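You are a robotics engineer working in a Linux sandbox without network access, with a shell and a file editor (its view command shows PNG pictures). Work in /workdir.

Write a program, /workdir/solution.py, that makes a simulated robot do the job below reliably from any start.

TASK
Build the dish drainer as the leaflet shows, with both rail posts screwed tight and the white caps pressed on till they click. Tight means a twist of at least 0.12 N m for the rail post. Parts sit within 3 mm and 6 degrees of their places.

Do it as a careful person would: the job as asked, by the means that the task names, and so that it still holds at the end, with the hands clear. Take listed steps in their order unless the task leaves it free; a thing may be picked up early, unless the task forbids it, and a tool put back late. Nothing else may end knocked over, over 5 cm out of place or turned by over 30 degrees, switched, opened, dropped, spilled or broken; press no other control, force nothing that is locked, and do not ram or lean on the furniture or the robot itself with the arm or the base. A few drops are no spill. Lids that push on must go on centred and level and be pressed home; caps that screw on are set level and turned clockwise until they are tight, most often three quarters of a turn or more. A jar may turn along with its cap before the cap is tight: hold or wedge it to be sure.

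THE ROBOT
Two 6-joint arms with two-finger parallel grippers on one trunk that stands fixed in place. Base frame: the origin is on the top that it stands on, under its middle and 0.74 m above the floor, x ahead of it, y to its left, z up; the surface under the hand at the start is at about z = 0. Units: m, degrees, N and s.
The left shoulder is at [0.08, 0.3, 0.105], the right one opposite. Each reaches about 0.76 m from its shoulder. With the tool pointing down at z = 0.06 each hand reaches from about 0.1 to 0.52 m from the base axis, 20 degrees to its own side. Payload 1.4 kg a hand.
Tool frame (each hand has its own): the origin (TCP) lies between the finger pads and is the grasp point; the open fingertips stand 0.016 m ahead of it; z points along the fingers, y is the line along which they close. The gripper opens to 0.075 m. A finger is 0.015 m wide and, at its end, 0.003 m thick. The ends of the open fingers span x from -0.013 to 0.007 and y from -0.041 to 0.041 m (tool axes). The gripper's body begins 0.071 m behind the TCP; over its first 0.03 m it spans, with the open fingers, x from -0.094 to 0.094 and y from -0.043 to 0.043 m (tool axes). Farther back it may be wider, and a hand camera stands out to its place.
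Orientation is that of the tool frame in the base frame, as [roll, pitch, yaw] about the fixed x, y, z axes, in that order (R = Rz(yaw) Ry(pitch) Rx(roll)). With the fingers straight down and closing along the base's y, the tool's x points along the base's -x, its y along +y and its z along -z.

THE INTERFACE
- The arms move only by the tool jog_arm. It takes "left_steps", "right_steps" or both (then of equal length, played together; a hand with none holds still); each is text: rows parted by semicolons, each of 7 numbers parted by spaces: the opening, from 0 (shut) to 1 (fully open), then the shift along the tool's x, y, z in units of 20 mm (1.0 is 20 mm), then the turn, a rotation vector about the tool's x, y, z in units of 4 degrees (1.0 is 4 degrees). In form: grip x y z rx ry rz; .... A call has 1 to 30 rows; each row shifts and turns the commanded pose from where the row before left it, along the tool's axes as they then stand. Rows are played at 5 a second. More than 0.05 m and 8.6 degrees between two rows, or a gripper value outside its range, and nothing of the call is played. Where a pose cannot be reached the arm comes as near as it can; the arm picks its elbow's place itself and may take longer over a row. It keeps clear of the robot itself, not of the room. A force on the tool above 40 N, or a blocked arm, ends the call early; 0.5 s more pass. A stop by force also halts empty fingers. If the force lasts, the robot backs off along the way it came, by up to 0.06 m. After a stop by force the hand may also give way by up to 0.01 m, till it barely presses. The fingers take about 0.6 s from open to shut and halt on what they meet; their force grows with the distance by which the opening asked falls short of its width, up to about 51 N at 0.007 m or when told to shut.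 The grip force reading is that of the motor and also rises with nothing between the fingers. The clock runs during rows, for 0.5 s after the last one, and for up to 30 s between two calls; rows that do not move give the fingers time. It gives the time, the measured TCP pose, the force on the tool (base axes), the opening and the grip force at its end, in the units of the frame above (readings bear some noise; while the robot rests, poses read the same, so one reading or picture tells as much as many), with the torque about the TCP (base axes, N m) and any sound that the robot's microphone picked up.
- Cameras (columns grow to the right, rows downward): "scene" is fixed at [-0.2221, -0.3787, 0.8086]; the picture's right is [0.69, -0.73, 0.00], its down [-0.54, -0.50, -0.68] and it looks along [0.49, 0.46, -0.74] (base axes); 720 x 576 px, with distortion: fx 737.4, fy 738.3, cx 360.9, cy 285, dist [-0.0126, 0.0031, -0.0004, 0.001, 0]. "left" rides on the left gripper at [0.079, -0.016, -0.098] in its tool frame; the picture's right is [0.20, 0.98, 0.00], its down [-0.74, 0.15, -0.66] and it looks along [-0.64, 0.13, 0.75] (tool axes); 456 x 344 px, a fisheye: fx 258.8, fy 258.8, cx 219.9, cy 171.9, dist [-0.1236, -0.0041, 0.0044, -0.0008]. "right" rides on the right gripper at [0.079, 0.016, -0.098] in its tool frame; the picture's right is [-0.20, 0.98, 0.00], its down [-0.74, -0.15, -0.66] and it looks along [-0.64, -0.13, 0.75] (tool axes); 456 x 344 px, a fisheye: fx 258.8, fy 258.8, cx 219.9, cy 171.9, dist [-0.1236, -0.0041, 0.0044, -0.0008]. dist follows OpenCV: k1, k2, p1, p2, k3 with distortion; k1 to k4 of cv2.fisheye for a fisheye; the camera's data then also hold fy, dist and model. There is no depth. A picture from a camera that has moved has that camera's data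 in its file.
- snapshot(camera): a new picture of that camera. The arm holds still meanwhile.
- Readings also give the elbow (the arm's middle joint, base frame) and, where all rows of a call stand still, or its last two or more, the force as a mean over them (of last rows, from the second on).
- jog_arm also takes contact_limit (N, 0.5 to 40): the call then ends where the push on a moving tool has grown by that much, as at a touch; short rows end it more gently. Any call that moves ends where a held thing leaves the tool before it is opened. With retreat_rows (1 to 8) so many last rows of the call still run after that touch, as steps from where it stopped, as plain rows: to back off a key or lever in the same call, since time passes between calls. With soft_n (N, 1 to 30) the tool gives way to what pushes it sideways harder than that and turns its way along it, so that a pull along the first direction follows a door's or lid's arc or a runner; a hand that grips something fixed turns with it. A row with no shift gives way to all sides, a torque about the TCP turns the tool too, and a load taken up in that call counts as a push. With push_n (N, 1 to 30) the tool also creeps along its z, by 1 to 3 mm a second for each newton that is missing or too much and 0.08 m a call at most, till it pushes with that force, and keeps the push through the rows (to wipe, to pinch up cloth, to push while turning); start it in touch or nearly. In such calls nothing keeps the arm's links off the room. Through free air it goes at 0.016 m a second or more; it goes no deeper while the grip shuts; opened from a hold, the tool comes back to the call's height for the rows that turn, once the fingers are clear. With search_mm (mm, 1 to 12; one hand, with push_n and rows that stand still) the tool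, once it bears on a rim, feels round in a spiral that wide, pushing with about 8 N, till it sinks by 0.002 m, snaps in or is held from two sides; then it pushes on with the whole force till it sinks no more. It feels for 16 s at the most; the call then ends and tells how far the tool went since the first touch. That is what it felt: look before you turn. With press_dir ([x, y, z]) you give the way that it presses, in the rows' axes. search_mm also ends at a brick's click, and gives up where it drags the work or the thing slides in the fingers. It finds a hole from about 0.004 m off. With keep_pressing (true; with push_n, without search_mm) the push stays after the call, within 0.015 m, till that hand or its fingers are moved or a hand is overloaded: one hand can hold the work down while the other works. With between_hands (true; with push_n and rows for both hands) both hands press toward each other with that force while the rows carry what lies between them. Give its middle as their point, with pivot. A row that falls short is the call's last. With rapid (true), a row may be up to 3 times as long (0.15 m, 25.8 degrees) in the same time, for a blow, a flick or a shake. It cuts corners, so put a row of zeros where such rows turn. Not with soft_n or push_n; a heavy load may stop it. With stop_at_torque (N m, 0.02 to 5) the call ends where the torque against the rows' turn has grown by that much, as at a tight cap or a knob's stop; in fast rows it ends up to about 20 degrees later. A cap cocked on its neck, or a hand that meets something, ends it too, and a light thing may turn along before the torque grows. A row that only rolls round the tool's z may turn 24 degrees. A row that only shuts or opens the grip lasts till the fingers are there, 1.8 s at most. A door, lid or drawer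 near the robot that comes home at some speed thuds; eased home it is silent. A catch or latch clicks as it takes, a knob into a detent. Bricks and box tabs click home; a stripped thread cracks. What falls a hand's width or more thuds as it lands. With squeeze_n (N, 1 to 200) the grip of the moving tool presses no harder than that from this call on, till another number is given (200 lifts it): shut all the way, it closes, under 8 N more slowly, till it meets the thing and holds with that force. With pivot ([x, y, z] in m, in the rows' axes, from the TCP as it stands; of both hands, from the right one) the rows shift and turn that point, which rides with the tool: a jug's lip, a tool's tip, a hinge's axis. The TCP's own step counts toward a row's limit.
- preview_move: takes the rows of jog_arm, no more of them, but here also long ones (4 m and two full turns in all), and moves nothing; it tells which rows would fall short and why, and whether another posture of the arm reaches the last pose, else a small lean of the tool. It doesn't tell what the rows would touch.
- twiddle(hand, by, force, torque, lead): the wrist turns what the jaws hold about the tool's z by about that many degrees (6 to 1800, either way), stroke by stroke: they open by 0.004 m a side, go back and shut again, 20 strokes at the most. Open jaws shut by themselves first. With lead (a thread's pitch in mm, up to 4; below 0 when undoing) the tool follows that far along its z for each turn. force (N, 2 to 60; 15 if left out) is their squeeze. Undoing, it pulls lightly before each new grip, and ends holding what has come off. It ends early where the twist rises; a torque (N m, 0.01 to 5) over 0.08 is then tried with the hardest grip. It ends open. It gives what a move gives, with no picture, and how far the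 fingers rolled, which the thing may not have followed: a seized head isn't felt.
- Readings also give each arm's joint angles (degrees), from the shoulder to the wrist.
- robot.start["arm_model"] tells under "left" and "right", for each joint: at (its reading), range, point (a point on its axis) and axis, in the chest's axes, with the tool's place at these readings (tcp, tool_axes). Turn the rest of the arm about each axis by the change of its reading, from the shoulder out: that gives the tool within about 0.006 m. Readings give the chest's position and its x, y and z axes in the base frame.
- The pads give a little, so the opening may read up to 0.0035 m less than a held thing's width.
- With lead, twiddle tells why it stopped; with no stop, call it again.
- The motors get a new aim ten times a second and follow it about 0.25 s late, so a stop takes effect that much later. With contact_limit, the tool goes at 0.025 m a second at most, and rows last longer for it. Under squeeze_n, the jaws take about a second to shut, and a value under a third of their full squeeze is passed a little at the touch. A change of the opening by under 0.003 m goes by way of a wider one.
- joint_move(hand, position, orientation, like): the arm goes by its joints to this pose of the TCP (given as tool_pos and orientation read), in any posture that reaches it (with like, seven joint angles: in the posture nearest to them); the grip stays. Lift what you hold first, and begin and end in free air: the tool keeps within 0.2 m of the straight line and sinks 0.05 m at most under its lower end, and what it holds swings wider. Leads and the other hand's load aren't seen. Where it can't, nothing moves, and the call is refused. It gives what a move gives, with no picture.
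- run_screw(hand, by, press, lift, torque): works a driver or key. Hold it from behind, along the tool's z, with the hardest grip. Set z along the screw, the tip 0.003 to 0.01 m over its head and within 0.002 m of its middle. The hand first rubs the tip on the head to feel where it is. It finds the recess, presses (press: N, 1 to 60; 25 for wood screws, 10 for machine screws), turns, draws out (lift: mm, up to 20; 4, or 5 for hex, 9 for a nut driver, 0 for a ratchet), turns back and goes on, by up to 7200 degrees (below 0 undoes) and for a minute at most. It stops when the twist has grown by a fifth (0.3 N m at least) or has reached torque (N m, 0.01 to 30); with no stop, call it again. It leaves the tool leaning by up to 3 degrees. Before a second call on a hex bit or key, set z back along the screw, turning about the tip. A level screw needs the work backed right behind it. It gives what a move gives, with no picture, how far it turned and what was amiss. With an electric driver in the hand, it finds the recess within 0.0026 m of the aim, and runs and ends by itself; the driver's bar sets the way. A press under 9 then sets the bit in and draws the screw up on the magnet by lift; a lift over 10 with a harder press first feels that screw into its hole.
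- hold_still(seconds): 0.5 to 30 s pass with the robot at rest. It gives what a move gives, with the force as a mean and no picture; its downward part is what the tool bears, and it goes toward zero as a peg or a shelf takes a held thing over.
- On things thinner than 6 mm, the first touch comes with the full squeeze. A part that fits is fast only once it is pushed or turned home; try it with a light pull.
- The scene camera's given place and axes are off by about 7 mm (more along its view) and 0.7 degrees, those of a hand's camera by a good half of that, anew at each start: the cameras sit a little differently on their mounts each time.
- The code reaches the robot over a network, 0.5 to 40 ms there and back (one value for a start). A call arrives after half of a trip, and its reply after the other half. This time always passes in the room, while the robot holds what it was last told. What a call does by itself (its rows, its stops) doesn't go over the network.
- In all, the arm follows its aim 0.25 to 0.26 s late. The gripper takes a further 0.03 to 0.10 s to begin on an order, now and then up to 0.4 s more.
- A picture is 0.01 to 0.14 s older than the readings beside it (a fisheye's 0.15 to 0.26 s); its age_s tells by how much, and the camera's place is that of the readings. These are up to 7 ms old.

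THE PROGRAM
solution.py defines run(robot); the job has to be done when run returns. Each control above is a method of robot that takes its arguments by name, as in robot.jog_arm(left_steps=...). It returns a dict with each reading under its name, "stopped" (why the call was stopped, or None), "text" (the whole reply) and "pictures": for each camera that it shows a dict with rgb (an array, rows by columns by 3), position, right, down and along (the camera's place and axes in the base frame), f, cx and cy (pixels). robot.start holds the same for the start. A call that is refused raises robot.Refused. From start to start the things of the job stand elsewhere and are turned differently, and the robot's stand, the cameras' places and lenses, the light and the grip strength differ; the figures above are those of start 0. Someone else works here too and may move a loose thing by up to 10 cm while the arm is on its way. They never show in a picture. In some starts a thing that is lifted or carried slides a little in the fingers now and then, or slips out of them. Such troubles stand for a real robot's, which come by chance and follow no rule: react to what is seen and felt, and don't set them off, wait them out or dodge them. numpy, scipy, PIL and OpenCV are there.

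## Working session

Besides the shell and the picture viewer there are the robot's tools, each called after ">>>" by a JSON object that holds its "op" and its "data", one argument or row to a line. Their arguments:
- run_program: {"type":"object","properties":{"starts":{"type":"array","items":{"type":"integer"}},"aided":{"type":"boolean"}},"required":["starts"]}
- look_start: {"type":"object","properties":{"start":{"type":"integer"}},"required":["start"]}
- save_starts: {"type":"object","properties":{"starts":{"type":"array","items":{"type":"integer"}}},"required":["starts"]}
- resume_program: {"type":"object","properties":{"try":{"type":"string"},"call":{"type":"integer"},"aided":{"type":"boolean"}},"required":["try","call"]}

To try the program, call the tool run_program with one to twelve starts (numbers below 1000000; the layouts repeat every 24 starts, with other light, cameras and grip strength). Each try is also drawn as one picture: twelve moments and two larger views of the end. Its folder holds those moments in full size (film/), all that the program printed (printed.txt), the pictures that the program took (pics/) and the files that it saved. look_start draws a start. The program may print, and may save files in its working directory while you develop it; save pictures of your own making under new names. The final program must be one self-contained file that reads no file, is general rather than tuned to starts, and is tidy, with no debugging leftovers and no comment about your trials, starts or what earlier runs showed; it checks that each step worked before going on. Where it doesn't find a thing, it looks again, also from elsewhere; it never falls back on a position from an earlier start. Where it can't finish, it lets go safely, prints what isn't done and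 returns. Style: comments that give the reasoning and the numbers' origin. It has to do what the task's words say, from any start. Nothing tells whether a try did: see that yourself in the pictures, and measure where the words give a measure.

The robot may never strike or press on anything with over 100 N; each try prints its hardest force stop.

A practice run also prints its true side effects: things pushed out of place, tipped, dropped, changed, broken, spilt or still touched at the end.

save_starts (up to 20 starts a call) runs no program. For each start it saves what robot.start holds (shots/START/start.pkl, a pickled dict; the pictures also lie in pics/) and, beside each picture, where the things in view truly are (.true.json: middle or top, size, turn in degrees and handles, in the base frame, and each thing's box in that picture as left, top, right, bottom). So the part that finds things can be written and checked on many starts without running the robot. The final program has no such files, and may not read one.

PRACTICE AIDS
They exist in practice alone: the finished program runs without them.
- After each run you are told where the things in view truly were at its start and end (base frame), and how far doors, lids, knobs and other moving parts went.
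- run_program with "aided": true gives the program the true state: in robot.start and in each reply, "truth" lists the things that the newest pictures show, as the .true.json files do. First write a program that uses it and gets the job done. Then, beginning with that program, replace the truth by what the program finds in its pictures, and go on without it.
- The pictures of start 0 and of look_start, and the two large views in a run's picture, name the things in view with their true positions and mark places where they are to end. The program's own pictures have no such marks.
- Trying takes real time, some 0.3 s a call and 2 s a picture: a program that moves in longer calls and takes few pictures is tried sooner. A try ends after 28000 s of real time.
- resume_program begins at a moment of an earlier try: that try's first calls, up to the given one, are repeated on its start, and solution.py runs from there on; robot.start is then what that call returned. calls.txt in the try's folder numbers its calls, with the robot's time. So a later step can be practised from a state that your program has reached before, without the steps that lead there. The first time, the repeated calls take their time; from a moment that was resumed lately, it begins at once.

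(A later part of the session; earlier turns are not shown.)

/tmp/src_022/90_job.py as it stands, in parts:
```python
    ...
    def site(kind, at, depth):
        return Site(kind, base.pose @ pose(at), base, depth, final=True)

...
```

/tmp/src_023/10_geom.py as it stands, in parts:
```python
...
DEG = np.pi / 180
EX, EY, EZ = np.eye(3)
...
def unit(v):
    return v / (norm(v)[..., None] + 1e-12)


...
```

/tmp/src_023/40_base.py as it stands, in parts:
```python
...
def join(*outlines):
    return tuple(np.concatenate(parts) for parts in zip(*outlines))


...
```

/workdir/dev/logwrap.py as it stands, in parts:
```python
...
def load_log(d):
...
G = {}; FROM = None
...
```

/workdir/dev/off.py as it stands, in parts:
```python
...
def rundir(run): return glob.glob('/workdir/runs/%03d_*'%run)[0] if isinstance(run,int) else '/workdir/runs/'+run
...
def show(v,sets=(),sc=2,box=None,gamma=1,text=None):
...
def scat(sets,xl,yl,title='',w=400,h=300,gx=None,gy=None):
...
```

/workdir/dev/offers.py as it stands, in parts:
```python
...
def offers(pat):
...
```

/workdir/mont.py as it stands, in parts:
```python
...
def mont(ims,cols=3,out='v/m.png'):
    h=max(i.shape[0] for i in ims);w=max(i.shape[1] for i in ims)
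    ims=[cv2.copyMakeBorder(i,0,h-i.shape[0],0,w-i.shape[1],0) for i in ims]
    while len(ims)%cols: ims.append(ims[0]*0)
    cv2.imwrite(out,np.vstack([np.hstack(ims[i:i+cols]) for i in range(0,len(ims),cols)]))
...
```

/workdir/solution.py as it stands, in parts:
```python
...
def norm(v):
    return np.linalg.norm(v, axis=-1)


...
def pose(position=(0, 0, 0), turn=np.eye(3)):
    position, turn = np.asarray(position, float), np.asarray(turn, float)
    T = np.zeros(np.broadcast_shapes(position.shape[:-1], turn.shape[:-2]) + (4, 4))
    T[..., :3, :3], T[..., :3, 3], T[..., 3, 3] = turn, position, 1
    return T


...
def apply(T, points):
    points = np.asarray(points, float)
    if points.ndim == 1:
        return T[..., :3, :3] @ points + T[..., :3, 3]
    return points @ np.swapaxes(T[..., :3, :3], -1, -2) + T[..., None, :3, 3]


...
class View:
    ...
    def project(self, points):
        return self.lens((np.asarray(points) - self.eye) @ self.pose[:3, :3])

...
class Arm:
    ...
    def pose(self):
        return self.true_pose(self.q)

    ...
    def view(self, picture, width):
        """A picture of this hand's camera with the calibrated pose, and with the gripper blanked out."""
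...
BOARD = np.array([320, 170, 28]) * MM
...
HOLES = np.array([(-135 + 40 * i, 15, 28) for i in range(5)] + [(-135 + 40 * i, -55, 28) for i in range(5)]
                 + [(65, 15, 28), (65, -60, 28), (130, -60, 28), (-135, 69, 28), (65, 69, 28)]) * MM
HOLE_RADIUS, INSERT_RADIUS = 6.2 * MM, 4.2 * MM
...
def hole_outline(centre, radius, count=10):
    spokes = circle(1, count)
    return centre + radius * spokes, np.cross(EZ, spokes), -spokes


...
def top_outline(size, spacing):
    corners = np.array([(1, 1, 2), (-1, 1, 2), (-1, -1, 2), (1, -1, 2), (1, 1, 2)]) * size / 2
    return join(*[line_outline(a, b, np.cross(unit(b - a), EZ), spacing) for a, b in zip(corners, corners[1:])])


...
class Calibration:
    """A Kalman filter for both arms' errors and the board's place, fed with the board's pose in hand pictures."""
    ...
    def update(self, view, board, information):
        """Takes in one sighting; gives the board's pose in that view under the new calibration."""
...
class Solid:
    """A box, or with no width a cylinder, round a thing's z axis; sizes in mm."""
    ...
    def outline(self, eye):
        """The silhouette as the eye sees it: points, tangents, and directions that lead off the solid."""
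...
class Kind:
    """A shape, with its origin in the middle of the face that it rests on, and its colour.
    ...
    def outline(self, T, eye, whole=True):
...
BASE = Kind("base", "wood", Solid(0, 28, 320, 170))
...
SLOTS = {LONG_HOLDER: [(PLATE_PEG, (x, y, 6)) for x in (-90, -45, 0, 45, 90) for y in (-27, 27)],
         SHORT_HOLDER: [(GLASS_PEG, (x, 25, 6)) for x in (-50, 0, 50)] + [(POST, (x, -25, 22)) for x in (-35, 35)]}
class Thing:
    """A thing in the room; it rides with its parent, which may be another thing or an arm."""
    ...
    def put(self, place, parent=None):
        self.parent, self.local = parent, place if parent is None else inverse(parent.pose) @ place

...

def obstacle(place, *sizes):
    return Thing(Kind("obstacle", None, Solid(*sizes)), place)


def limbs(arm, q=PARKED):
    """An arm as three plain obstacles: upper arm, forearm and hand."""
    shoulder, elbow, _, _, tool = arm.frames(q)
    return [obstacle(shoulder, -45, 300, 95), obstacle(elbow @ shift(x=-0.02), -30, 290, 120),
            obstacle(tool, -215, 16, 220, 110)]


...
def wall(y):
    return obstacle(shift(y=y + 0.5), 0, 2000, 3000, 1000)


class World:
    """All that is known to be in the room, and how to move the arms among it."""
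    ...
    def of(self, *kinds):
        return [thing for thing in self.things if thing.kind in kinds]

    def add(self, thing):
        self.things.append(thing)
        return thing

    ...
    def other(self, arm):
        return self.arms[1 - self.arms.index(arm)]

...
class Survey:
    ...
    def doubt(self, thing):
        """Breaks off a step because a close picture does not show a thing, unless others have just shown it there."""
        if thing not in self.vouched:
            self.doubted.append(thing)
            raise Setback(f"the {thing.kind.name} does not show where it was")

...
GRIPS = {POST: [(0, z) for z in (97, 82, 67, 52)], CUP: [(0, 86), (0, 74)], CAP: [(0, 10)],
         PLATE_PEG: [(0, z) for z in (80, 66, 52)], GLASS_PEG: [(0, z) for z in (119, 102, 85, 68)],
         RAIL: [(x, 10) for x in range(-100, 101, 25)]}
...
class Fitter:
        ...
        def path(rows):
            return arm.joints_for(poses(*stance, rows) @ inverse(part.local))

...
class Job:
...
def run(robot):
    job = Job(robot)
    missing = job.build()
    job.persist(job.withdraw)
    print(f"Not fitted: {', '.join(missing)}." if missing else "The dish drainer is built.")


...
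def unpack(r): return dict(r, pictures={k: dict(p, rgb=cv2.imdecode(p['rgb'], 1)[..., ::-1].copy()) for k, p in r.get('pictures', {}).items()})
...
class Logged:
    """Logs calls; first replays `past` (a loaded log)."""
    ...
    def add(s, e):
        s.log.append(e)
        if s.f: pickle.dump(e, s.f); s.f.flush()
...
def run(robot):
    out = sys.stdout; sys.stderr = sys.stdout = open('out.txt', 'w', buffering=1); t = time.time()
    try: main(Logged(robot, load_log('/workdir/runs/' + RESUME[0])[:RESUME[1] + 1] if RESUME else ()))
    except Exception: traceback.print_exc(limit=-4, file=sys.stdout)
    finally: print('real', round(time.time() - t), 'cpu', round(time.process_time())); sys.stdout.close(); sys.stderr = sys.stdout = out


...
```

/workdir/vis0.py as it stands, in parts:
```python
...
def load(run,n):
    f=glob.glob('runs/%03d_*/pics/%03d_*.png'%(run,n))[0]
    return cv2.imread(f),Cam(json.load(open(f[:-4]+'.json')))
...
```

View /workdir/v/m.png

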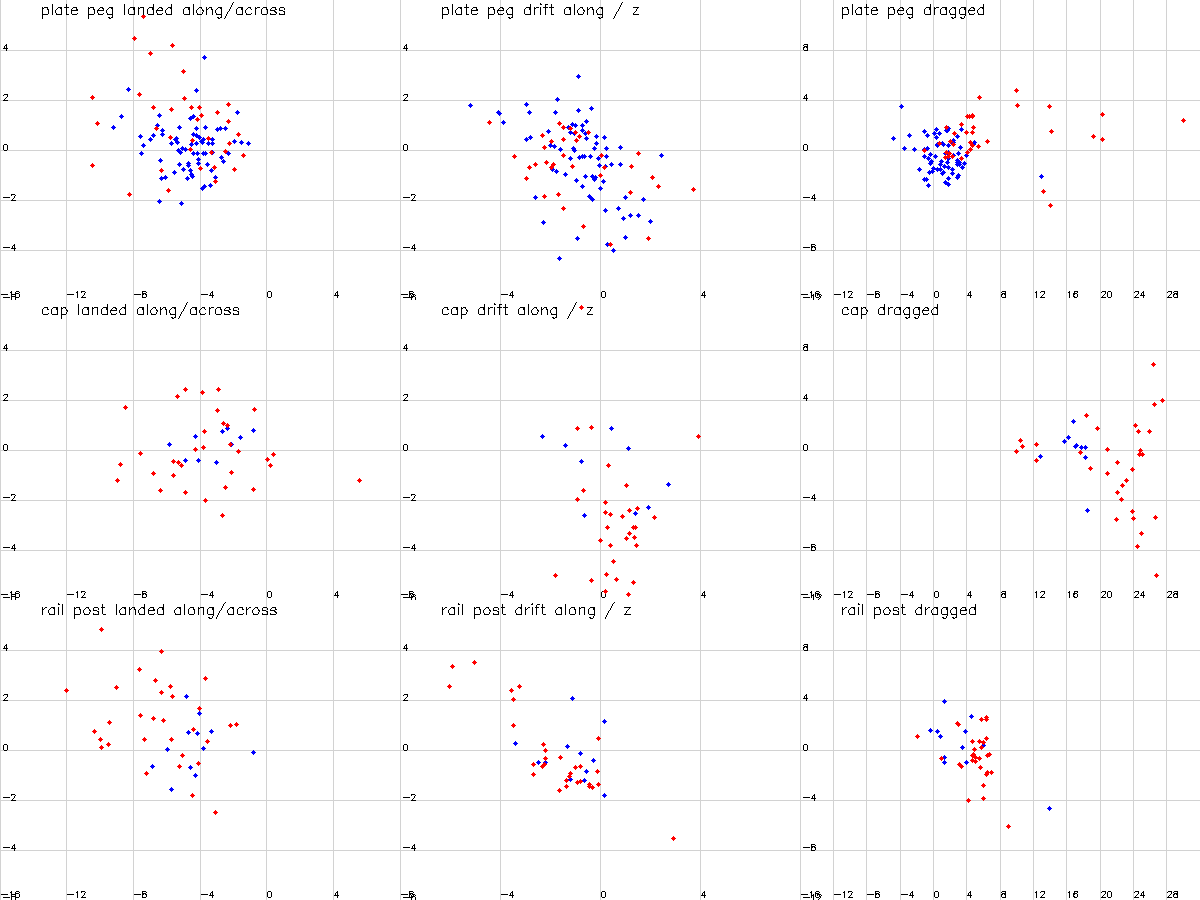

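```bash
cd /workdir && cat > dev/seq.py <<'E'
exec(open('/workdir/dev/offers.py').read().split("if __name__")[0])
R=offers(sys.argv[1]);G=[]
for o in R:
    if o['n']==0: G.append([])
    G[-1].append(o)
for g in G:
    if len(g)>=int(sys.argv[3]) and sys.argv[2] in g[0]['kind']:
        o=g[0];print('##',o['run'][4:],o['kind'],o['arm'],int(o['pitch']),'give',o['give'][0],o['give'][2],o['give'][3],'L',int(o['give'][-1]),'n',len(g))
        for o in g[:int(sys.argv[4])]: print('  ',o['call'],int(o['side']),'held',' '.join('%.1f'%x for x in (o['held'] or [])[:6]),'|',*[' '.join('%.0f'%x for x in e[:3])+' |' for e in o['ends']],'OK' if o['ok'] else '', ' '.join('%.0f'%x for x in o.get('p',[])))
E
python3 dev/seq.py '024_*' peg 2 3
```

```text
## start0 plate peg left 34 give -6.06 6.95 7.1 L 48 n 3
   425 -1 held 0.8 2.7 -1.4 0.3 0.0 0.1 | -5 3 1 | 5 0 0 | 4 1 -1 |  
   437 -1 held 0.8 -0.2 -0.2 0.5 -0.0 -0.0 | -10 2 1 | 5 2 1 | 4 2 -2 |  
   449 -1 held 0.9 -0.2 -0.2 0.5 -0.0 -0.0 | -4 4 -0 | 3 1 -4 | 3 2 -12 | OK -3 -1 1
## start0 plate peg left 34 give -6.16 6.91 7.15 L 52 n 2
   547 -1 held 0.8 -1.3 1.4 0.8 -0.0 0.1 | -4 2 -1 | 3 2 -2 | 3 2 -5 | OK -2 -0 13
   561 -1 held 0.8 -0.2 -0.1 0.8 0.0 0.1 | -8 2 -3 | -5 1 -4 | -5 1 -20 | OK 3 -5 -4
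## start0 plate peg left 26 give -3.54 4.06 6.07 L 48 n 2
   588 -1 held 0.9 1.8 0.4 0.0 0.0 0.0 | -6 1 1 | -1 -0 -0 | -3 2 -1 |  
   600 -1 held 0.9 -0.3 0.3 0.1 0.0 0.1 | -7 1 0 | 0 0 -1 | -1 2 -16 | OK -1 -3 1
## start0 plate peg left 42 give -5.82 7.31 5.57 L 52 n 6
   628 -1 held 0.8 -0.3 1.5 0.8 -0.0 0.1 | -5 2 -0 | 4 3 -1 | 3 4 -4 |  
   640 -1 held 0.8 0.1 -0.0 0.8 0.0 0.1 | -8 2 -2 | 2 -1 -1 | 1 1 -4 |  
   650 -1 held 0.8 0.2 0.0 0.8 0.0 0.1 | -7 5 -0 | 3 1 -1 | 2 4 -4 |  
## start0 glass peg right 26 give -6.0 5.15 10.99 L 86 n 3
   774 -1 held 0.9 -1.8 2.7 -0.6 0.0 -0.3 | -2 0 -1 | 4 -0 -1 | 5 1 -3 |  
   786 -1 held 0.9 0.2 0.0 -0.6 -0.0 -0.3 | -4 2 -4 | 14 2 -11 | 20 1 -12 |  
   795 -1 held 0.9 -4.0 24.6 -0.5 0.0 -0.2 | -2 1 -1 | 10 5 -3 |  
## start17 plate peg left 42 give -5.64 5.9 6.64 L 52 n 7
   319 -1 held 0.8 0.0 -0.0 0.5 0.0 -0.0 | -6 -1 -1 | 2 -0 -1 | -1 1 -3 |  
   331 -1 held 0.8 -0.9 -0.1 0.7 -0.0 0.1 | -8 -2 -2 | 2 1 -2 | -0 1 -4 |  
   343 -1 held 0.8 -0.1 -0.1 0.7 -0.0 0.1 | -7 1 -1 | 2 2 -2 | -0 2 -4 |  
## start17 glass peg right 26 give -5.35 5.8 9.5 L 86 n 2
   558 -1 held 0.8 -0.7 2.6 -0.4 0.0 -0.1 | -5 0 -1 | 5 0 -0 | 8 3 -3 |  
   570 -1 held 0.8 -1.4 2.2 -0.8 0.0 -0.1 | -5 -1 -2 | -2 0 -5 | -1 2 -21 | OK 2 -1 -2
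## start23 plate peg left 18 give -0.32 1.9 11.67 L 82 n 2
   354 1 held 0.9 -2.9 -4.0 -0.1 -0.0 -0.0 | -2 -1 -0 | 10 4 -1 |  
   362 1 held 0.8 -3.3 0.7 -0.5 -0.0 0.1 | -6 0 -4 | -3 1 -4 | -3 -0 -7 | OK -4 2 -6
## start23 glass peg left 42 give 1.95 2.34 8.16 L 83 n 2
   527 1 held 0.2 -1.9 8.7 0.8 -0.0 0.1 | 10 6 7 | 14 3 6 |  
   538 1 held 0.9 -6.1 -31.6 0.4 -0.0 -0.1 | -8 4 0 | 5 3 -0 | 7 5 -1 |  
## start23 glass peg left 61 give -6.42 10.55 4.88 L 87 n 2
   550 -1 held 0.9 -2.2 0.0 1.0 -0.0 0.2 | -6 2 0 | 14 -4 -16 | 13 -5 -19 |  
   561 -1 held 0.9 0.1 0.1 0.9 -0.0 0.2 | -7 0 -1 | 13 -2 -16 | 11 -3 -19 | OK -3 8 -1
## start3 plate peg left 2 give -1.16 1.91 7.96 L 60 n 2
   346 1 held 0.7 -6.7 -1.3 -0.1 0.0 0.0 | -3 0 -1 | 13 -3 -5 | 12 -4 -6 |  10 7 10
   358 1 held 0.8 3.9 0.0 -0.7 0.0 -0.1 | -6 1 -1 | -0 -1 -6 | -2 -0 -15 | OK -1 -2 -2
## start9 plate peg left 18 give -4.75 4.41 9.37 L 51 n 2
   369 -1 held 0.8 1.4 0.2 0.6 -0.0 0.0 | -3 -0 -1 | 1 1 -1 | 3 1 -3 |  
   381 -1 held 0.8 1.9 -1.7 0.4 0.0 0.1 | -7 1 -0 | -1 0 -3 | -1 0 -18 | OK 0 -2 -1
## start9 plate peg left 42 give -5.86 7.13 5.82 L 54 n 2
   532 -1 held 0.8 0.8 1.9 0.5 -0.0 -0.0 | -4 0 0 | 3 2 1 | 2 2 -2 |  
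   544 -1 held 0.7 -0.0 -0.1 0.5 -0.0 -0.1 | -5 -0 -1 | 1 1 -2 | 1 1 -13 | OK -1 -1 -0
## start9 plate peg left 42 give -4.1 5.33 4.28 L 52 n 9
   597 -1 held 0.9 1.7 1.3 0.4 0.0 -0.1 | -4 2 1 | 4 1 1 | 3 3 -2 |  
   609 -1 held 0.8 -0.0 0.0 0.5 -0.0 -0.0 | -7 2 1 | 5 1 1 | 4 3 -3 |  
   617 -1 held 0.9 0.0 -0.0 0.5 -0.0 -0.0 | -6 4 1 | 6 4 1 | 5 6 -3 |  
## start9 plate peg left 10 give -0.98 1.59 6.94 L 53 n 2
   717 1 held 0.8 -0.4 -4.4 -0.7 -0.0 -0.1 | -4 -1 1 | 2 0 1 | -0 -1 -1 |  
   729 1 held 0.7 -0.8 0.0 -0.5 -0.0 -0.0 | -6 -0 -2 | -3 0 -5 | -5 -0 -16 | OK -2 -5 -1
```

```bash
cd /workdir && sed -n 70,100p dev/off.py | cut -c1-220; cat > /tmp/a.py <<'E'
exec(open('/workdir/dev/off.py').read())
log=load_log(rundir('024_start0'))
for i in (628,636,637):
    n,kw,r=log[i];t=r.get('truth');t=t['things'] if isinstance(t,dict) else t
    print(i,n,len(t))
    for x in t:
        if 'base' in x['name'] or ('peg' in x['name'] and x['centre'][2]>.062 and 'plate' in x['name']): print('  ',str(x)[:400])
E
python3 /tmp/a.py
```

```text
STD={'taken','stopped','text','clock','chest position','chest axes','pictures','real','truth','arm_model'}
def events(run):
    for i,(n,kw,r) in enumerate(load_log(rundir(run))):
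        if isinstance(r,str): print(i,n,'REFUSED',r);continue
        x={k:v for k,v in r.items() if k not in STD and not k.startswith(('left_','right_')) and 'allow' not in k and 'mean' not in k}
        ls=[l for l in r.get('text','').split('\n') if l.split(':')[0] not in r and l.strip() and n!='snapshot' and i]
        if x or ls or r.get('stopped'): print(i,n,x,ls,r.get('stopped'))
def track(run,name,a=0,b=9999):
    last=None
    for i,(n,kw,r) in enumerate(load_log(rundir(run))):
        if a<=i<=b and not isinstance(r,str) and n=='snapshot':
            t=[(*[round(c*1000,1) for c in t['centre']],t['yaw']) for t in r.get('truth',[]) if t['name']==name]
            if t and t!=last: print(i,*t);last=t
def aim_history(run):
    """per jog call: (call, side, aims rows (joint), q after, q before, reply, kw)"""
    log=load_log(rundir(run));robot=Logged(None,log);A={h:Arm(robot,h) for h in('left','right')};T={h:a.read.copy() for h,a in A.items()};out=[]
    for i,(n,kw,r) in enumerate(log):
        if isinstance(r,str) or i==0 or n=='snapshot': continue
        if n=='joint_move': T[kw['hand']]=pose(kw['position'],Rotation.from_euler('xyz',kw['orientation'],degrees=True).as_matrix())
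        for h,a in A.items():
            q0=a.q;a.note(r)
            if h+'_steps' in kw:
                Ts=[T[h]]
                for row in kw[h+'_steps'].split(';'):
                    v=np.array(row.split(),float);Ts.append(Ts[-1]@nudge(np.r_[v[1:4]*.02,v[4:]*4*DEG]))
                T[h]=a.read.copy() if r['stopped'] else Ts[-1];out.append((i,a,a.solve(np.array(Ts)),a.q.copy(),q0,r,kw))
    return out,log
def scat(sets,xl,yl,title='',w=400,h=300,gx=None,gy=None):
    im=np.full((h,w,3),255,np.uint8);X=lambda x:int((x-xl[0])/(xl[1]-xl[0])*w);Y=lambda y:int((yl[1]-y)/(yl[1]-yl[0])*h)
    for x in np.arange(xl[0],xl[1],gx or (xl[1]-xl[0])/8): cv2.line(im,(X(x),0),(X(x),h),(210,)*3);cv2.putText(im,'%g'%round(x,3),(X(x),h-3),0,.3,(0,0,0))
    for y in np.arange(yl[0],yl[1],gy or (yl[1]-yl[0])/6): cv2.line(im,(0,Y(y)),(w,Y(y)),(210,)*3);cv2.putText(im,'%g'%round(y,3),(2,Y(y)),0,.3,(0,0,0))
628 snapshot 16
   {'name': 'drainer base', 'centre': [0.384, 0.085, 0.014], 'size': [0.32, 0.17, 0.028], 'yaw': -91.0, 'tilt': 0, 'foot_top_z': [0.0, 0.028]}
   {'name': 'plate peg', 'centre': [0.318, 0.146, 0.088], 'size': [0.012, 0.012, 0.095], 'yaw': 170.0, 'tilt': 13, 'foot_top_z': [0.04, 0.136]}
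636 jog_arm 16
   {'name': 'drainer base', 'centre': [0.384, 0.085, 0.014], 'size': [0.32, 0.17, 0.028], 'yaw': -91.0, 'tilt': 0, 'foot_top_z': [0.0, 0.028]}
   {'name': 'plate peg', 'centre': [0.314, 0.15, 0.075], 'size': [0.012, 0.012, 0.095], 'yaw': 169.0, 'tilt': 12, 'foot_top_z': [0.027, 0.124]}
637 jog_arm 16
   {'name': 'drainer base', 'centre': [0.384, 0.085, 0.014], 'size': [0.32, 0.17, 0.028], 'yaw': -91.0, 'tilt': 0, 'foot_top_z': [0.0, 0.028]}
   {'name': 'plate peg', 'centre': [0.321, 0.143, 0.075], 'size': [0.012, 0.012, 0.095], 'yaw': 169.0, 'tilt': 0, 'foot_top_z': [0.028, 0.123]}
```

```bash
cd /workdir && cat dev/heldset.py | cut -c1-260; cat dev/hs.py | cut -c1-260; cat dev/rv.py | cut -c1-260
```

```text
# python3 dev/heldset.py RUN... : replays with the run's own solution.py, dumps held-part cases to /tmp/held/RUN.pkl
import sys,os,io,contextlib
os.makedirs('/tmp/held',exist_ok=True)
for run_ in sys.argv[1:]:
    g={'__name__':'x'};exec(open(f'/workdir/runs/{run_}/solution.py').read(),g);np=g['np']
    log=g['load_log']('/workdir/runs/'+run_);cases=[];F=g['Fitter'];old=F.see_held;oldtake=F.take;first={}
    def take(s,c):
        r=oldtake(s,c);first['l']=c.part.local.copy();first['n']=0;return r
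    def see(s,arm,view,*a):
        p=arm.held;before=p.local.copy();r=old(s,arm,view,*a);i=len(g['ROBOT'][-1].log)-1
        cases.append(dict(run=run_,call=i,kind=p.kind.name,side=arm.side,pic=log[i][2]['pictures'][arm.side],truth=log[i][2].get('truth'),vpose=view.pose,open=view.open,tool=arm.pose,before=before,after=p.local.copy(),first=first['l'],n=first['n'],base=s.surve
        return r
    F.see_held=see;F.take=take
    with contextlib.redirect_stdout(io.StringIO()):
        try: g['main'](g['Logged'](None,log))
        except g['End']: pass
        except AssertionError as e: print('diverged',e,file=sys.stderr)
    g['pickle'].dump(cases,open(f'/tmp/held/{run_}.pkl','wb'));print(run_,len(cases))
exec(open('/workdir/dev/off.py').read())
KINDS={k.name:k for k in (POST,RAIL,CUP,PLATE_PEG,GLASS_PEG,CAP)}
def cases(maxn=5):
    for f in sorted(glob.glob('/tmp/held/*.pkl')):
        for c in pickle.load(open(f,'rb')):
            if c['n']>maxn: continue
            v=View(dict(c['pic'],rgb=cv2.imdecode(c['pic']['rgb'],1)[...,::-1]));v.pose=c['vpose'];v.open=c['open'];v.limbs=[];c['view']=v;k=c['k']=KINDS[c['kind']]
            m=apply(c['tool']@c['before'],k.middle);ts=[t for t in c['truth'] or [] if t['name']==c['kind'] and norm(np.array(t['centre'])-m)<0.03]
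            c['tilt']=min(ts,key=lambda t:norm(np.array(t['centre'])-m))['tilt'] if ts else np.nan
            yield c
def tilt(c,local): return np.arccos((c['tool']@local)[2,2])/DEG
# offline: rebuild views from a log.  V=log_views(job,log,a,b)
def log_views(job,log,a,b):
    out=[]
    for i,(n,kw,r) in enumerate(log[:b+1]):
        if isinstance(r,str) or i==0: continue
        if 'left_tool_pos' in r and n!='snapshot':
            for arm in job.world.arms: arm.note(r)
        if n=='snapshot' and i>=a:
            arm=job.world.arms[kw['camera']=='right'];v=arm.view(unpack(r)['pictures'][arm.side],arm.width);v.limbs=limbs(job.world.other(arm))+limbs(arm,arm.q)[:2];v.call=i;out.append(v)
    return out
def offline_first_look(run):
    log=load_log(rundir(run));job=Job(Logged(None,log));V=log_views(job,log,0,120)
    def tour(points,count,known=(),arm=None):
        vs=[V.pop(0) for _ in range(min(count,len(V)))]
        for v in vs: v.pose=v.arm.true_pose(v.q)@v.arm.mount
        job.eyes.views=job.eyes.views+vs;return vs or job.eyes.views
    job.eyes.tour=tour
    for a in job.world.arms: a.move=lambda *x,**k:None
    job.survey.first_look();return job
import io,contextlib
def before_stock(r):
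    class Stop(Exception): pass
    def ts(s,views): G['s']=s,views;raise Stop
    old=Survey.take_stock;Survey.take_stock=ts
    try:
        with contextlib.redirect_stdout(io.StringIO()): offline_first_look(r)
    except Stop: pass
    Survey.take_stock=old;return G['s']
def fallen_case(run,state,a,b,kind,near):
    log=load_log(rundir(run));job=Job(Logged(None,log));restore(job,run,state);V=log_views(job,log,a,b)
    w=job.world;w.things.remove(min(w.of(kind),key=lambda t:norm(t.middle[:2]-near)))
    return job,V
```

```bash
cd /workdir && cat > dev/rep.py <<'E'
# python3 dev/rep.py RUN... : replays with the run's own solution.py; dumps the believed world before every call to /tmp/rep/RUN.pkl  (entry i = belief after digesting call i)
import sys,os,io,contextlib
os.makedirs('/tmp/rep',exist_ok=True)
for run_ in sys.argv[1:]:
    run_=os.path.basename(run_.rstrip('/'))
    g={'__name__':'x'};exec(open(f'/workdir/runs/{run_}/solution.py').read(),g);np=g['np']
    log=g['load_log']('/workdir/runs/'+run_);B={};L=g['Logged'];add=L.add;cur={};F=g['Fitter'];pl=F.place
    names={id(v):k for k,v in g.items() if isinstance(v,g['Kind'])}
    def place(s,arm,site,*a): cur['site']=site;return pl(s,arm,site,*a)
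    F.place=place
    def add2(s,e):
        j=g['G'].get('j')
        if j and j.survey.base:
            w=j.world
            B[len(s.log)-1]=dict(things=[(names.get(id(t.kind)) or [x.__dict__ for x in t.kind.solids],t.pose,t.fitted,w.things.index(t.parent) if t.parent in w.things else getattr(t.parent,'side',None)) for t in w.things],unseen=[t.pose[1,3]-0.5 for t in w.unseen],
                arms=[dict(q=a.q,error=a.error.copy(),mount=a.mount,width=a.width,opening=a.opening,aim=a.aim,strain=a.strain) for a in w.arms],site=cur['site'].pose if cur else None,grey=[j.eyes.grey.get(a) for a in w.arms],cal=(j.eyes.calibration.state.copy(),j.eyes.calibration.doubt.astype('f8')) if log[len(s.log)-1][0]=='snapshot' else None)
        add(s,e)
    L.add=add2
    with contextlib.redirect_stdout(io.StringIO()):
        try: g['main'](L(None,log))
        except g['End']: pass
        except AssertionError as e: print('diverged',e,file=sys.stderr)
    g['pickle'].dump(B,open(f'/tmp/rep/{run_}.pkl','wb'));print(run_,len(B),len(log))
E
cat > dev/bel.py <<'E'
# exec after off.py: job at the believed state after a call
_C={}
def beliefs(run):
    if run not in _C: _C.clear();log=load_log(rundir(run));_C[run]=log,pickle.load(open(f'/tmp/rep/{run}.pkl','rb')),Job(Logged(None,log[:1]))
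    return _C[run]
def at(run,i):
    log,B,job=beliefs(run);b=B[i];w=job.world
    for a,x,g in zip(w.arms,b['arms'],b['grey']): a.__dict__.update(x);a.held=None;a.anchored=True;job.eyes.grey[a]=g
    def K(k):
        if isinstance(k,str): return globals()[k]
        ss=[Solid(0,1,1) for _ in k];[s.__dict__.update(x) for s,x in zip(ss,k)];return Kind('obstacle',None,*ss)
    w.things=[Thing(K(t[0]),t[1]) for t in b['things']];w.table=w.things[0];w.unseen=[wall(b['unseen'][0])] if len(b['unseen'])==1 else World(job.robot).unseen
    for th,t in zip(w.things,b['things']):
        th.fitted=t[2];p=t[3]
        if isinstance(p,str): p=w.arms[p=='right'];p.held=th
        elif p is not None: p=w.things[p]
        th.put(t[1],p)
    job.survey.base=w.of(BASE)[0];job.eyes.calibration=c=Calibration(w.arms,job.survey.base.pose);job.planner.shunned=[]
    k=max(j for j in B if j<=i and B[j]['cal']);c.state,c.doubt=[x.copy() for x in B[k]['cal']];job.site=b['site']
    return job
def view_at(run,i,state=None):
    job=at(run,i if state is None else state);log=beliefs(run)[0];n,kw,r=log[i];arm=job.world.arms[kw['camera']=='right']
    arm.q,arm.width=[beliefs(run)[1][i]['arms'][arm.side=='right'][k] for k in('q','width')]
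    v=arm.view(unpack(r)['pictures'][arm.side],arm.width);v.limbs=limbs(job.world.other(arm))+limbs(arm,arm.q)[:2];v.call=i;return job,v
def overlay(run,i,sc=3,box=None,gamma=.8):
    job,v=view_at(run,i);w=job.world;base=job.survey.base
    sets=[np.concatenate([v.project(apply(base.pose,hole_outline(h,INSERT_RADIUS if k>12 else HOLE_RADIUS,16)[0])) for k,h in enumerate(HOLES)]+[v.project(apply(base.pose,top_outline(BOARD,.01)[0]))])]
    o=[v.project(t.kind.outline(t.pose,v.eye)[0]) for t in w.things if t.kind in GRIPS or t.kind in SLOTS]
    return show(v,sets+[np.concatenate(o)],sc,box,gamma,text=f'{run[4:]} {i}')
def true_of(run,i,name,near):
    ts=[t for t in beliefs(run)[0][i][2].get('truth',[]) if name in t['name']]
    return min(ts,key=lambda t:norm(np.array(t['centre'])-near)) if ts else None
E
time (ls -d runs/024_* | OMP_NUM_THREADS=1 OPENBLAS_NUM_THREADS=1 xargs -P2 -n1 python3 dev/rep.py)
cat > /tmp/a.py <<'E'
exec(open('/workdir/dev/off.py').read());exec(open('/workdir/dev/bel.py').read())
mont([overlay(r,i,3,(130,50,310,230)) for r,i in (('024_start0',628),('024_start17',319),('024_start9',597))],3)
E
python3 /tmp/a.py
```

```text
024_start17 667 695
024_start22 570 597
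024_start0 818 846
024_start3 601 628
024_start23 994 1022
024_start9 858 885
real	4m23.912s
user	7m43.898s
sys	0m2.333s
```

View /workdir/v/m.png

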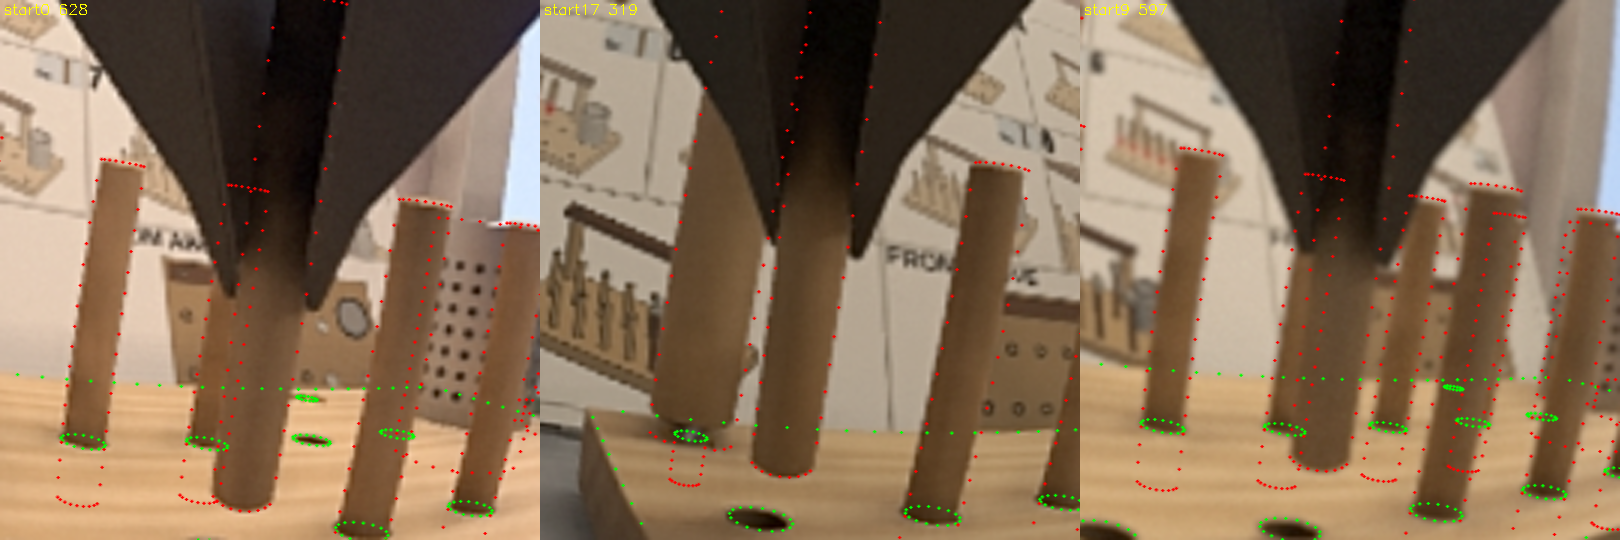

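```bash
cd /workdir && cat > /tmp/a.py <<'E'
exec(open('/workdir/dev/off.py').read());exec(open('/workdir/dev/bel.py').read())
exec(open('/workdir/dev/offers.py').read().split("if __name__")[0])
D=[]
for o in offers('024_*'):
    if o['n']: continue
    run,i=o['run'],o['call'];job,v=view_at(run,i);arm=v.arm;p=arm.held;base=job.survey.base
    tb=true_of(run,i,'base',base.middle);tp=true_of(run,i,p.kind.name,p.middle)
    if not tb or not tp: continue
    e=(np.array(tp['centre'])-tb['centre'])-(p.middle-base.middle)
    if norm(e[:2])>.015: continue
    ray=unit((p.middle-v.eye)*[1,1,0]);end=apply(p.local,p.kind.low*EZ)
    lat=end[1]*(1 if arm.side=='left' else -1)
    D.append((e@ray*1000,e@np.cross(EZ,ray)*1000,lat*1000,o['ok'],o['pitch'],o['ends'][1][0] if len(o['ends'])>1 else np.nan,o['side'],'peg' in o['kind'],int(run[9:])*2+(arm.side=='left'),e[2]*1000))
D=np.array(D,float);pickle.dump(D,open('/tmp/D.pkl','wb'));D=D[D[:,7]>0];ok=D[:,3]>0
P=lambda a,b,xl,yl,t:scat([(D[ok,a],D[ok,b]),(D[~ok,a],D[~ok,b])],xl,yl,t)
D[:,5]*=-D[:,6]
mont([P(2,0,(-1.2,1.2),(-9,9),'depth err vs lateral'),P(4,0,(0,80),(-9,9),'depth err vs pitch'),P(1,0,(-4,4),(-9,9),'depth vs across err'),P(5,0,(-8,8),(-9,9),'depth err vs dragged'),P(8,0,(0,48),(-9,9),'by run'),P(8,2,(0,48),(-1.2,1.2),'lat by run')],3)
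E
python3 /tmp/a.py
```

```text
(no output)
```

View /workdir/v/m.png

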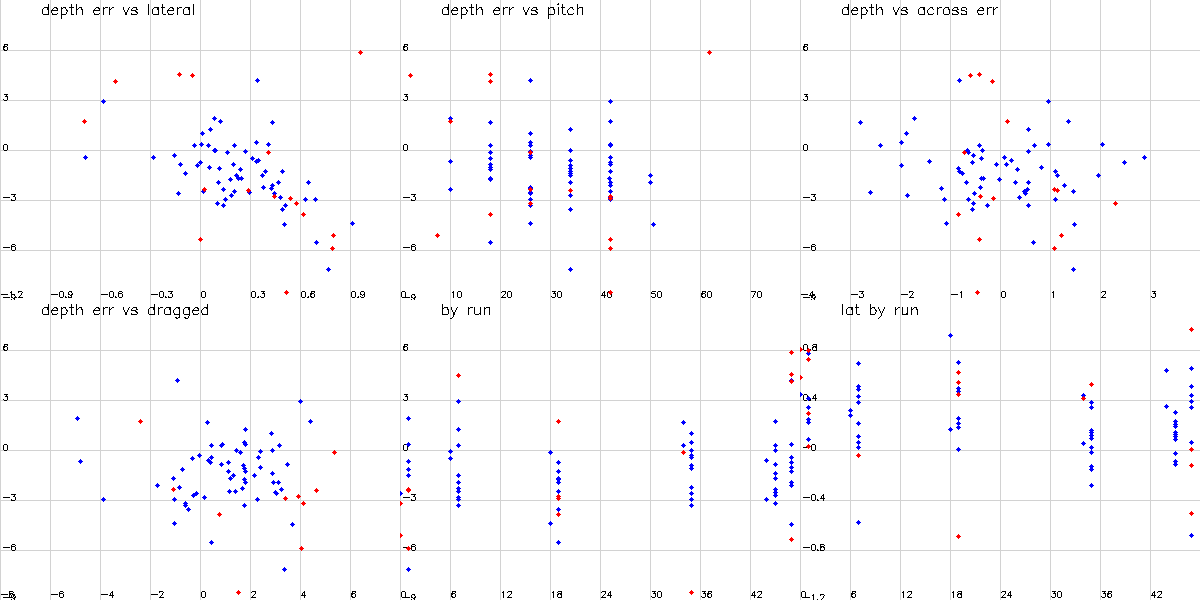

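```bash
cd /workdir && cat > /tmp/a.py <<'E'
exec(open('/workdir/dev/off.py').read());exec(open('/workdir/dev/bel.py').read())
exec(open('/workdir/dev/offers.py').read().split("if __name__")[0])
ims=[]
f=lambda v:' '.join('%.0f'%x for x in v)
for o in offers('024_*'):
    if o['n'] or o['kind']!='cap': continue
    run,i=o['run'],o['call'];job,v=view_at(run,i);arm=v.arm;p=arm.held;base=job.survey.base
    tg=true_of(run,i,'glass',job.site[:3,3]);tp=true_of(run,i,p.kind.name,p.middle)
    if not tg or not tp: print(run,i,'none');continue
    e=(np.array(tp['centre'])-tg['centre'])-(p.middle-job.site[:3,3]+[0,0,.002+.0555])
    ray=unit((p.middle-v.eye)*[1,1,0]);F=np.array([ray,np.cross(EZ,ray),EZ])
    print(run[9:],i,o['arm'][0],int(o['pitch']),int(o['side']),'err',f(F@e*1000),'tilt',tp['tilt'],'%.0f'%(np.arccos(p.pose[2,2])/DEG),'peg',tg['tilt'],'held',o['held'][:5],'|',*[f(e[:3])+' |' for e in o['ends']],o['ok'])
    if not o['ok'] or len(ims)<1: ims.append(overlay(run,i,3,(160,100,280,220)))
mont(ims,5)
E
python3 /tmp/a.py
```

```text
024_start0 830 none
024_start0 832 none
024_start17 636 none
024_start17 657 none
024_start17 684 none
024_start22 530 none
024_start22 533 none
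024_start22 559 none
024_start22 561 none
024_start22 585 none
024_start23 644 none
024_start23 666 none
024_start23 690 none
024_start23 777 none
024_start23 865 none
024_start23 947 none
024_start3 444 none
024_start3 470 none
024_start3 518 none
024_start9 814 none
024_start9 834 none
024_start9 871 noneTraceback (most recent call last):
  File "/tmp/a.py", line 14, in <module>
    mont(ims,5)
    ~~~~^^^^^^^
  File "/workdir/mont.py", line 3, in mont
    h=max(i.shape[0] for i in ims);w=max(i.shape[1] for i in ims)
ValueError: max() iterable argument is empty
```

View /workdir/v/m.png

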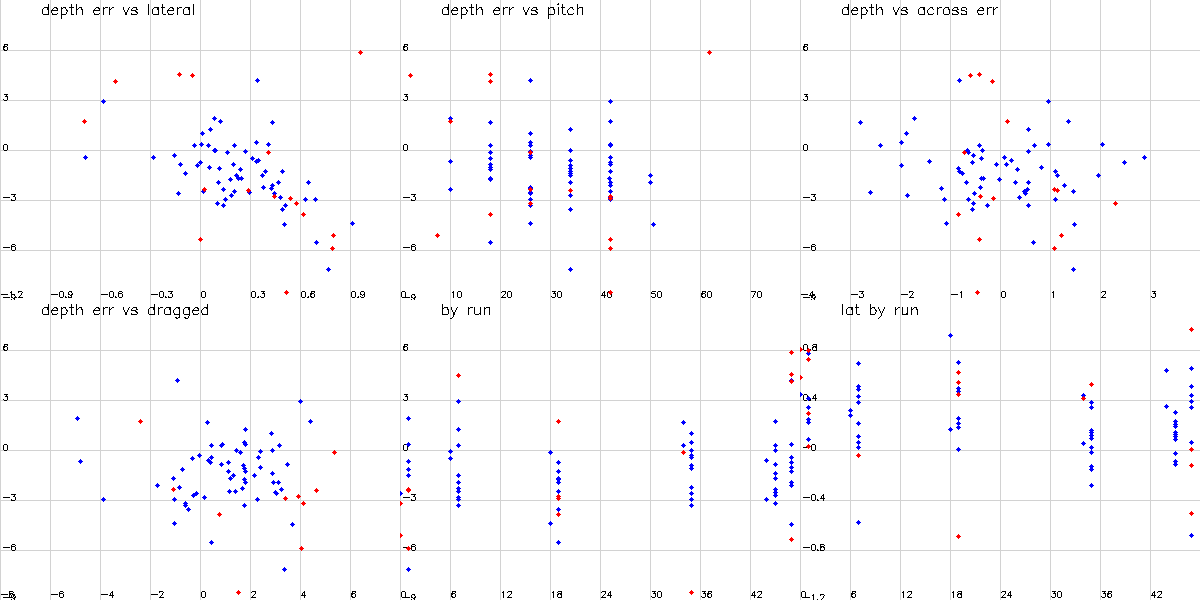

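```bash
cd /workdir && sed -i "s/^for o in offers/print({t['name'] for e in beliefs('024_start0')[0] if isinstance(e[2],dict) for t in e[2].get('truth',[])})\nfor o in offers/" /tmp/a.py && python3 /tmp/a.py 2>&1 | head -1
```

```text
{'plate peg', 'glass peg', 'drainer base', 'cloth rail', 'cutlery cup'}
```

```bash
cd /workdir && cat > /tmp/a.py <<'E'
exec(open('/workdir/dev/off.py').read());exec(open('/workdir/dev/bel.py').read())
exec(open('/workdir/dev/offers.py').read().split("if __name__")[0])
ims=[]
f=lambda v:' '.join('%.0f'%x for x in v)
for o in offers('024_*'):
    if o['n'] or o['kind']!='cap' or not o['ends']: continue
    run,i=o['run'],o['call'];job,v=view_at(run,i);arm=v.arm;p=arm.held;base=job.survey.base
    tg=true_of(run,i,'glass',job.site[:3,3]);tb=true_of(run,i,'base',base.middle)
    e=(np.array(tg['centre'])-tb['centre'])-(job.site[:3,3]-[0,0,.0555]-base.middle) if tg and tb else np.zeros(3)
    print(run[9:],i,o['arm'][0],int(o['pitch']),int(o['side']),'pegerr',f(e*1000),'peg',tg and tg['tilt'],'held',o['held'][:5],'|',*[f(e[:3])+' |' for e in o['ends']],o['ok'])
    if not o['ok'] or len(ims)<1: ims.append(overlay(run,i,2.5,(160,70,280,220)))
mont(ims,5)
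E
python3 /tmp/a.py
```

```text
0 832 l 23 -1 pegerr -1 -0 0 peg 0 held [0.8, 0.1, 0.3, 0.51, 0.0] | 0 -0 1 | 12 -1 -6 | 8 -2 -11 | False
17 636 r 26 -1 pegerr 1 0 0 peg 0 held [0.55, 2.68, 0.6, -0.06, -0.0] | -3 -0 1 | 13 -1 -5 | 4 0 -12 | True
17 657 r 26 1 pegerr 2 -1 0 peg 0 held [0.68, 1.69, 0.87, 0.56, -0.0] | -2 0 -2 | 17 0 -5 | 5 -1 -10 | True
17 684 r 26 1 pegerr 1 -1 0 peg 0 held [0.41, 2.58, 0.36, -0.64, -0.0] | -1 1 -1 | 19 -5 -7 | 8 -1 -12 | True
22 533 l 20 -1 pegerr 2 -1 0 peg 0 held [0.71, 0.11, 0.03, -0.6, -0.0] | -5 -0 -5 | 10 1 -9 | 6 -3 -12 | False
22 561 l 19 -1 pegerr 1 -1 0 peg 0 held [0.85, 0.09, -0.33, 0.5, 0.0] | 6 -1 -1 | 11 0 -10 | 8 -1 -12 | False
22 585 l 26 1 pegerr 1 1 0 peg 0 held [0.58, 2.02, 0.32, -0.53, -0.0] | -2 1 0 | 18 -1 -5 | 6 -0 -11 | True
23 644 l 34 1 pegerr 0 0 0 peg 0 held [0.32, 3.18, 0.66, -0.54, 0.0] | -3 1 -6 | 16 1 -10 | 2 0 -15 | True
23 666 l 26 1 pegerr 0 0 0 peg 0 held [0.36, 2.34, 0.3, -0.54, 0.0] | -2 0 -3 | 16 1 -8 | 1 1 -14 | True
23 690 l -30 -1 pegerr 75 8 0 peg 0 held [0.68, 3.05, 0.19, 0.42, -0.0] | -4 2 -5 | 18 -0 -15 | 6 4 -27 | False
23 777 l 26 1 pegerr 75 8 0 peg 0 held [0.38, 1.45, 0.23, -0.61, 0.0] | -2 0 -5 | 25 -0 -13 | 11 0 -25 | False
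23 865 l 34 1 pegerr 75 8 0 peg 0 held [0.58, 1.79, 3.3, 0.01, 0.0] | -2 -1 -4 | 27 -5 -11 | 10 -6 -23 | False
23 947 l 26 1 pegerr 75 8 0 peg 0 held [0.67, 2.63, 2.92, 0.08, 0.0] | -2 1 -3 | 22 -1 -9 | 8 2 -21 | False
3 444 l 26 1 pegerr -0 0 0 peg 0 held [0.42, 3.1, 0.37, -0.55, -0.0] | -4 -0 -3 | 18 0 -8 | 5 -0 -15 | True
3 470 l 26 1 pegerr -2 0 0 peg 0 held [0.61, 2.14, 0.66, 0.03, 0.0] | -4 1 -0 | 17 0 -5 | 6 1 -11 | True
3 518 l 42 1 pegerr -4 1 29 peg 8 held [0.48, 0.11, 0.03, 0.62, -0.0] | -4 0 6 | 10 -0 5 | 9 1 4 | False
9 834 l 26 1 pegerr 1 -1 0 peg 0 held [0.61, 1.65, 0.84, -0.6, -0.0] | -6 0 1 | 18 0 -3 | 3 0 -10 | True
9 871 l 26 1 pegerr -0 -0 0 peg 0 held [0.64, 1.32, 0.61, -0.02, 0.0] | -5 -0 0 | 17 2 -4 | 2 2 -11 | True
```

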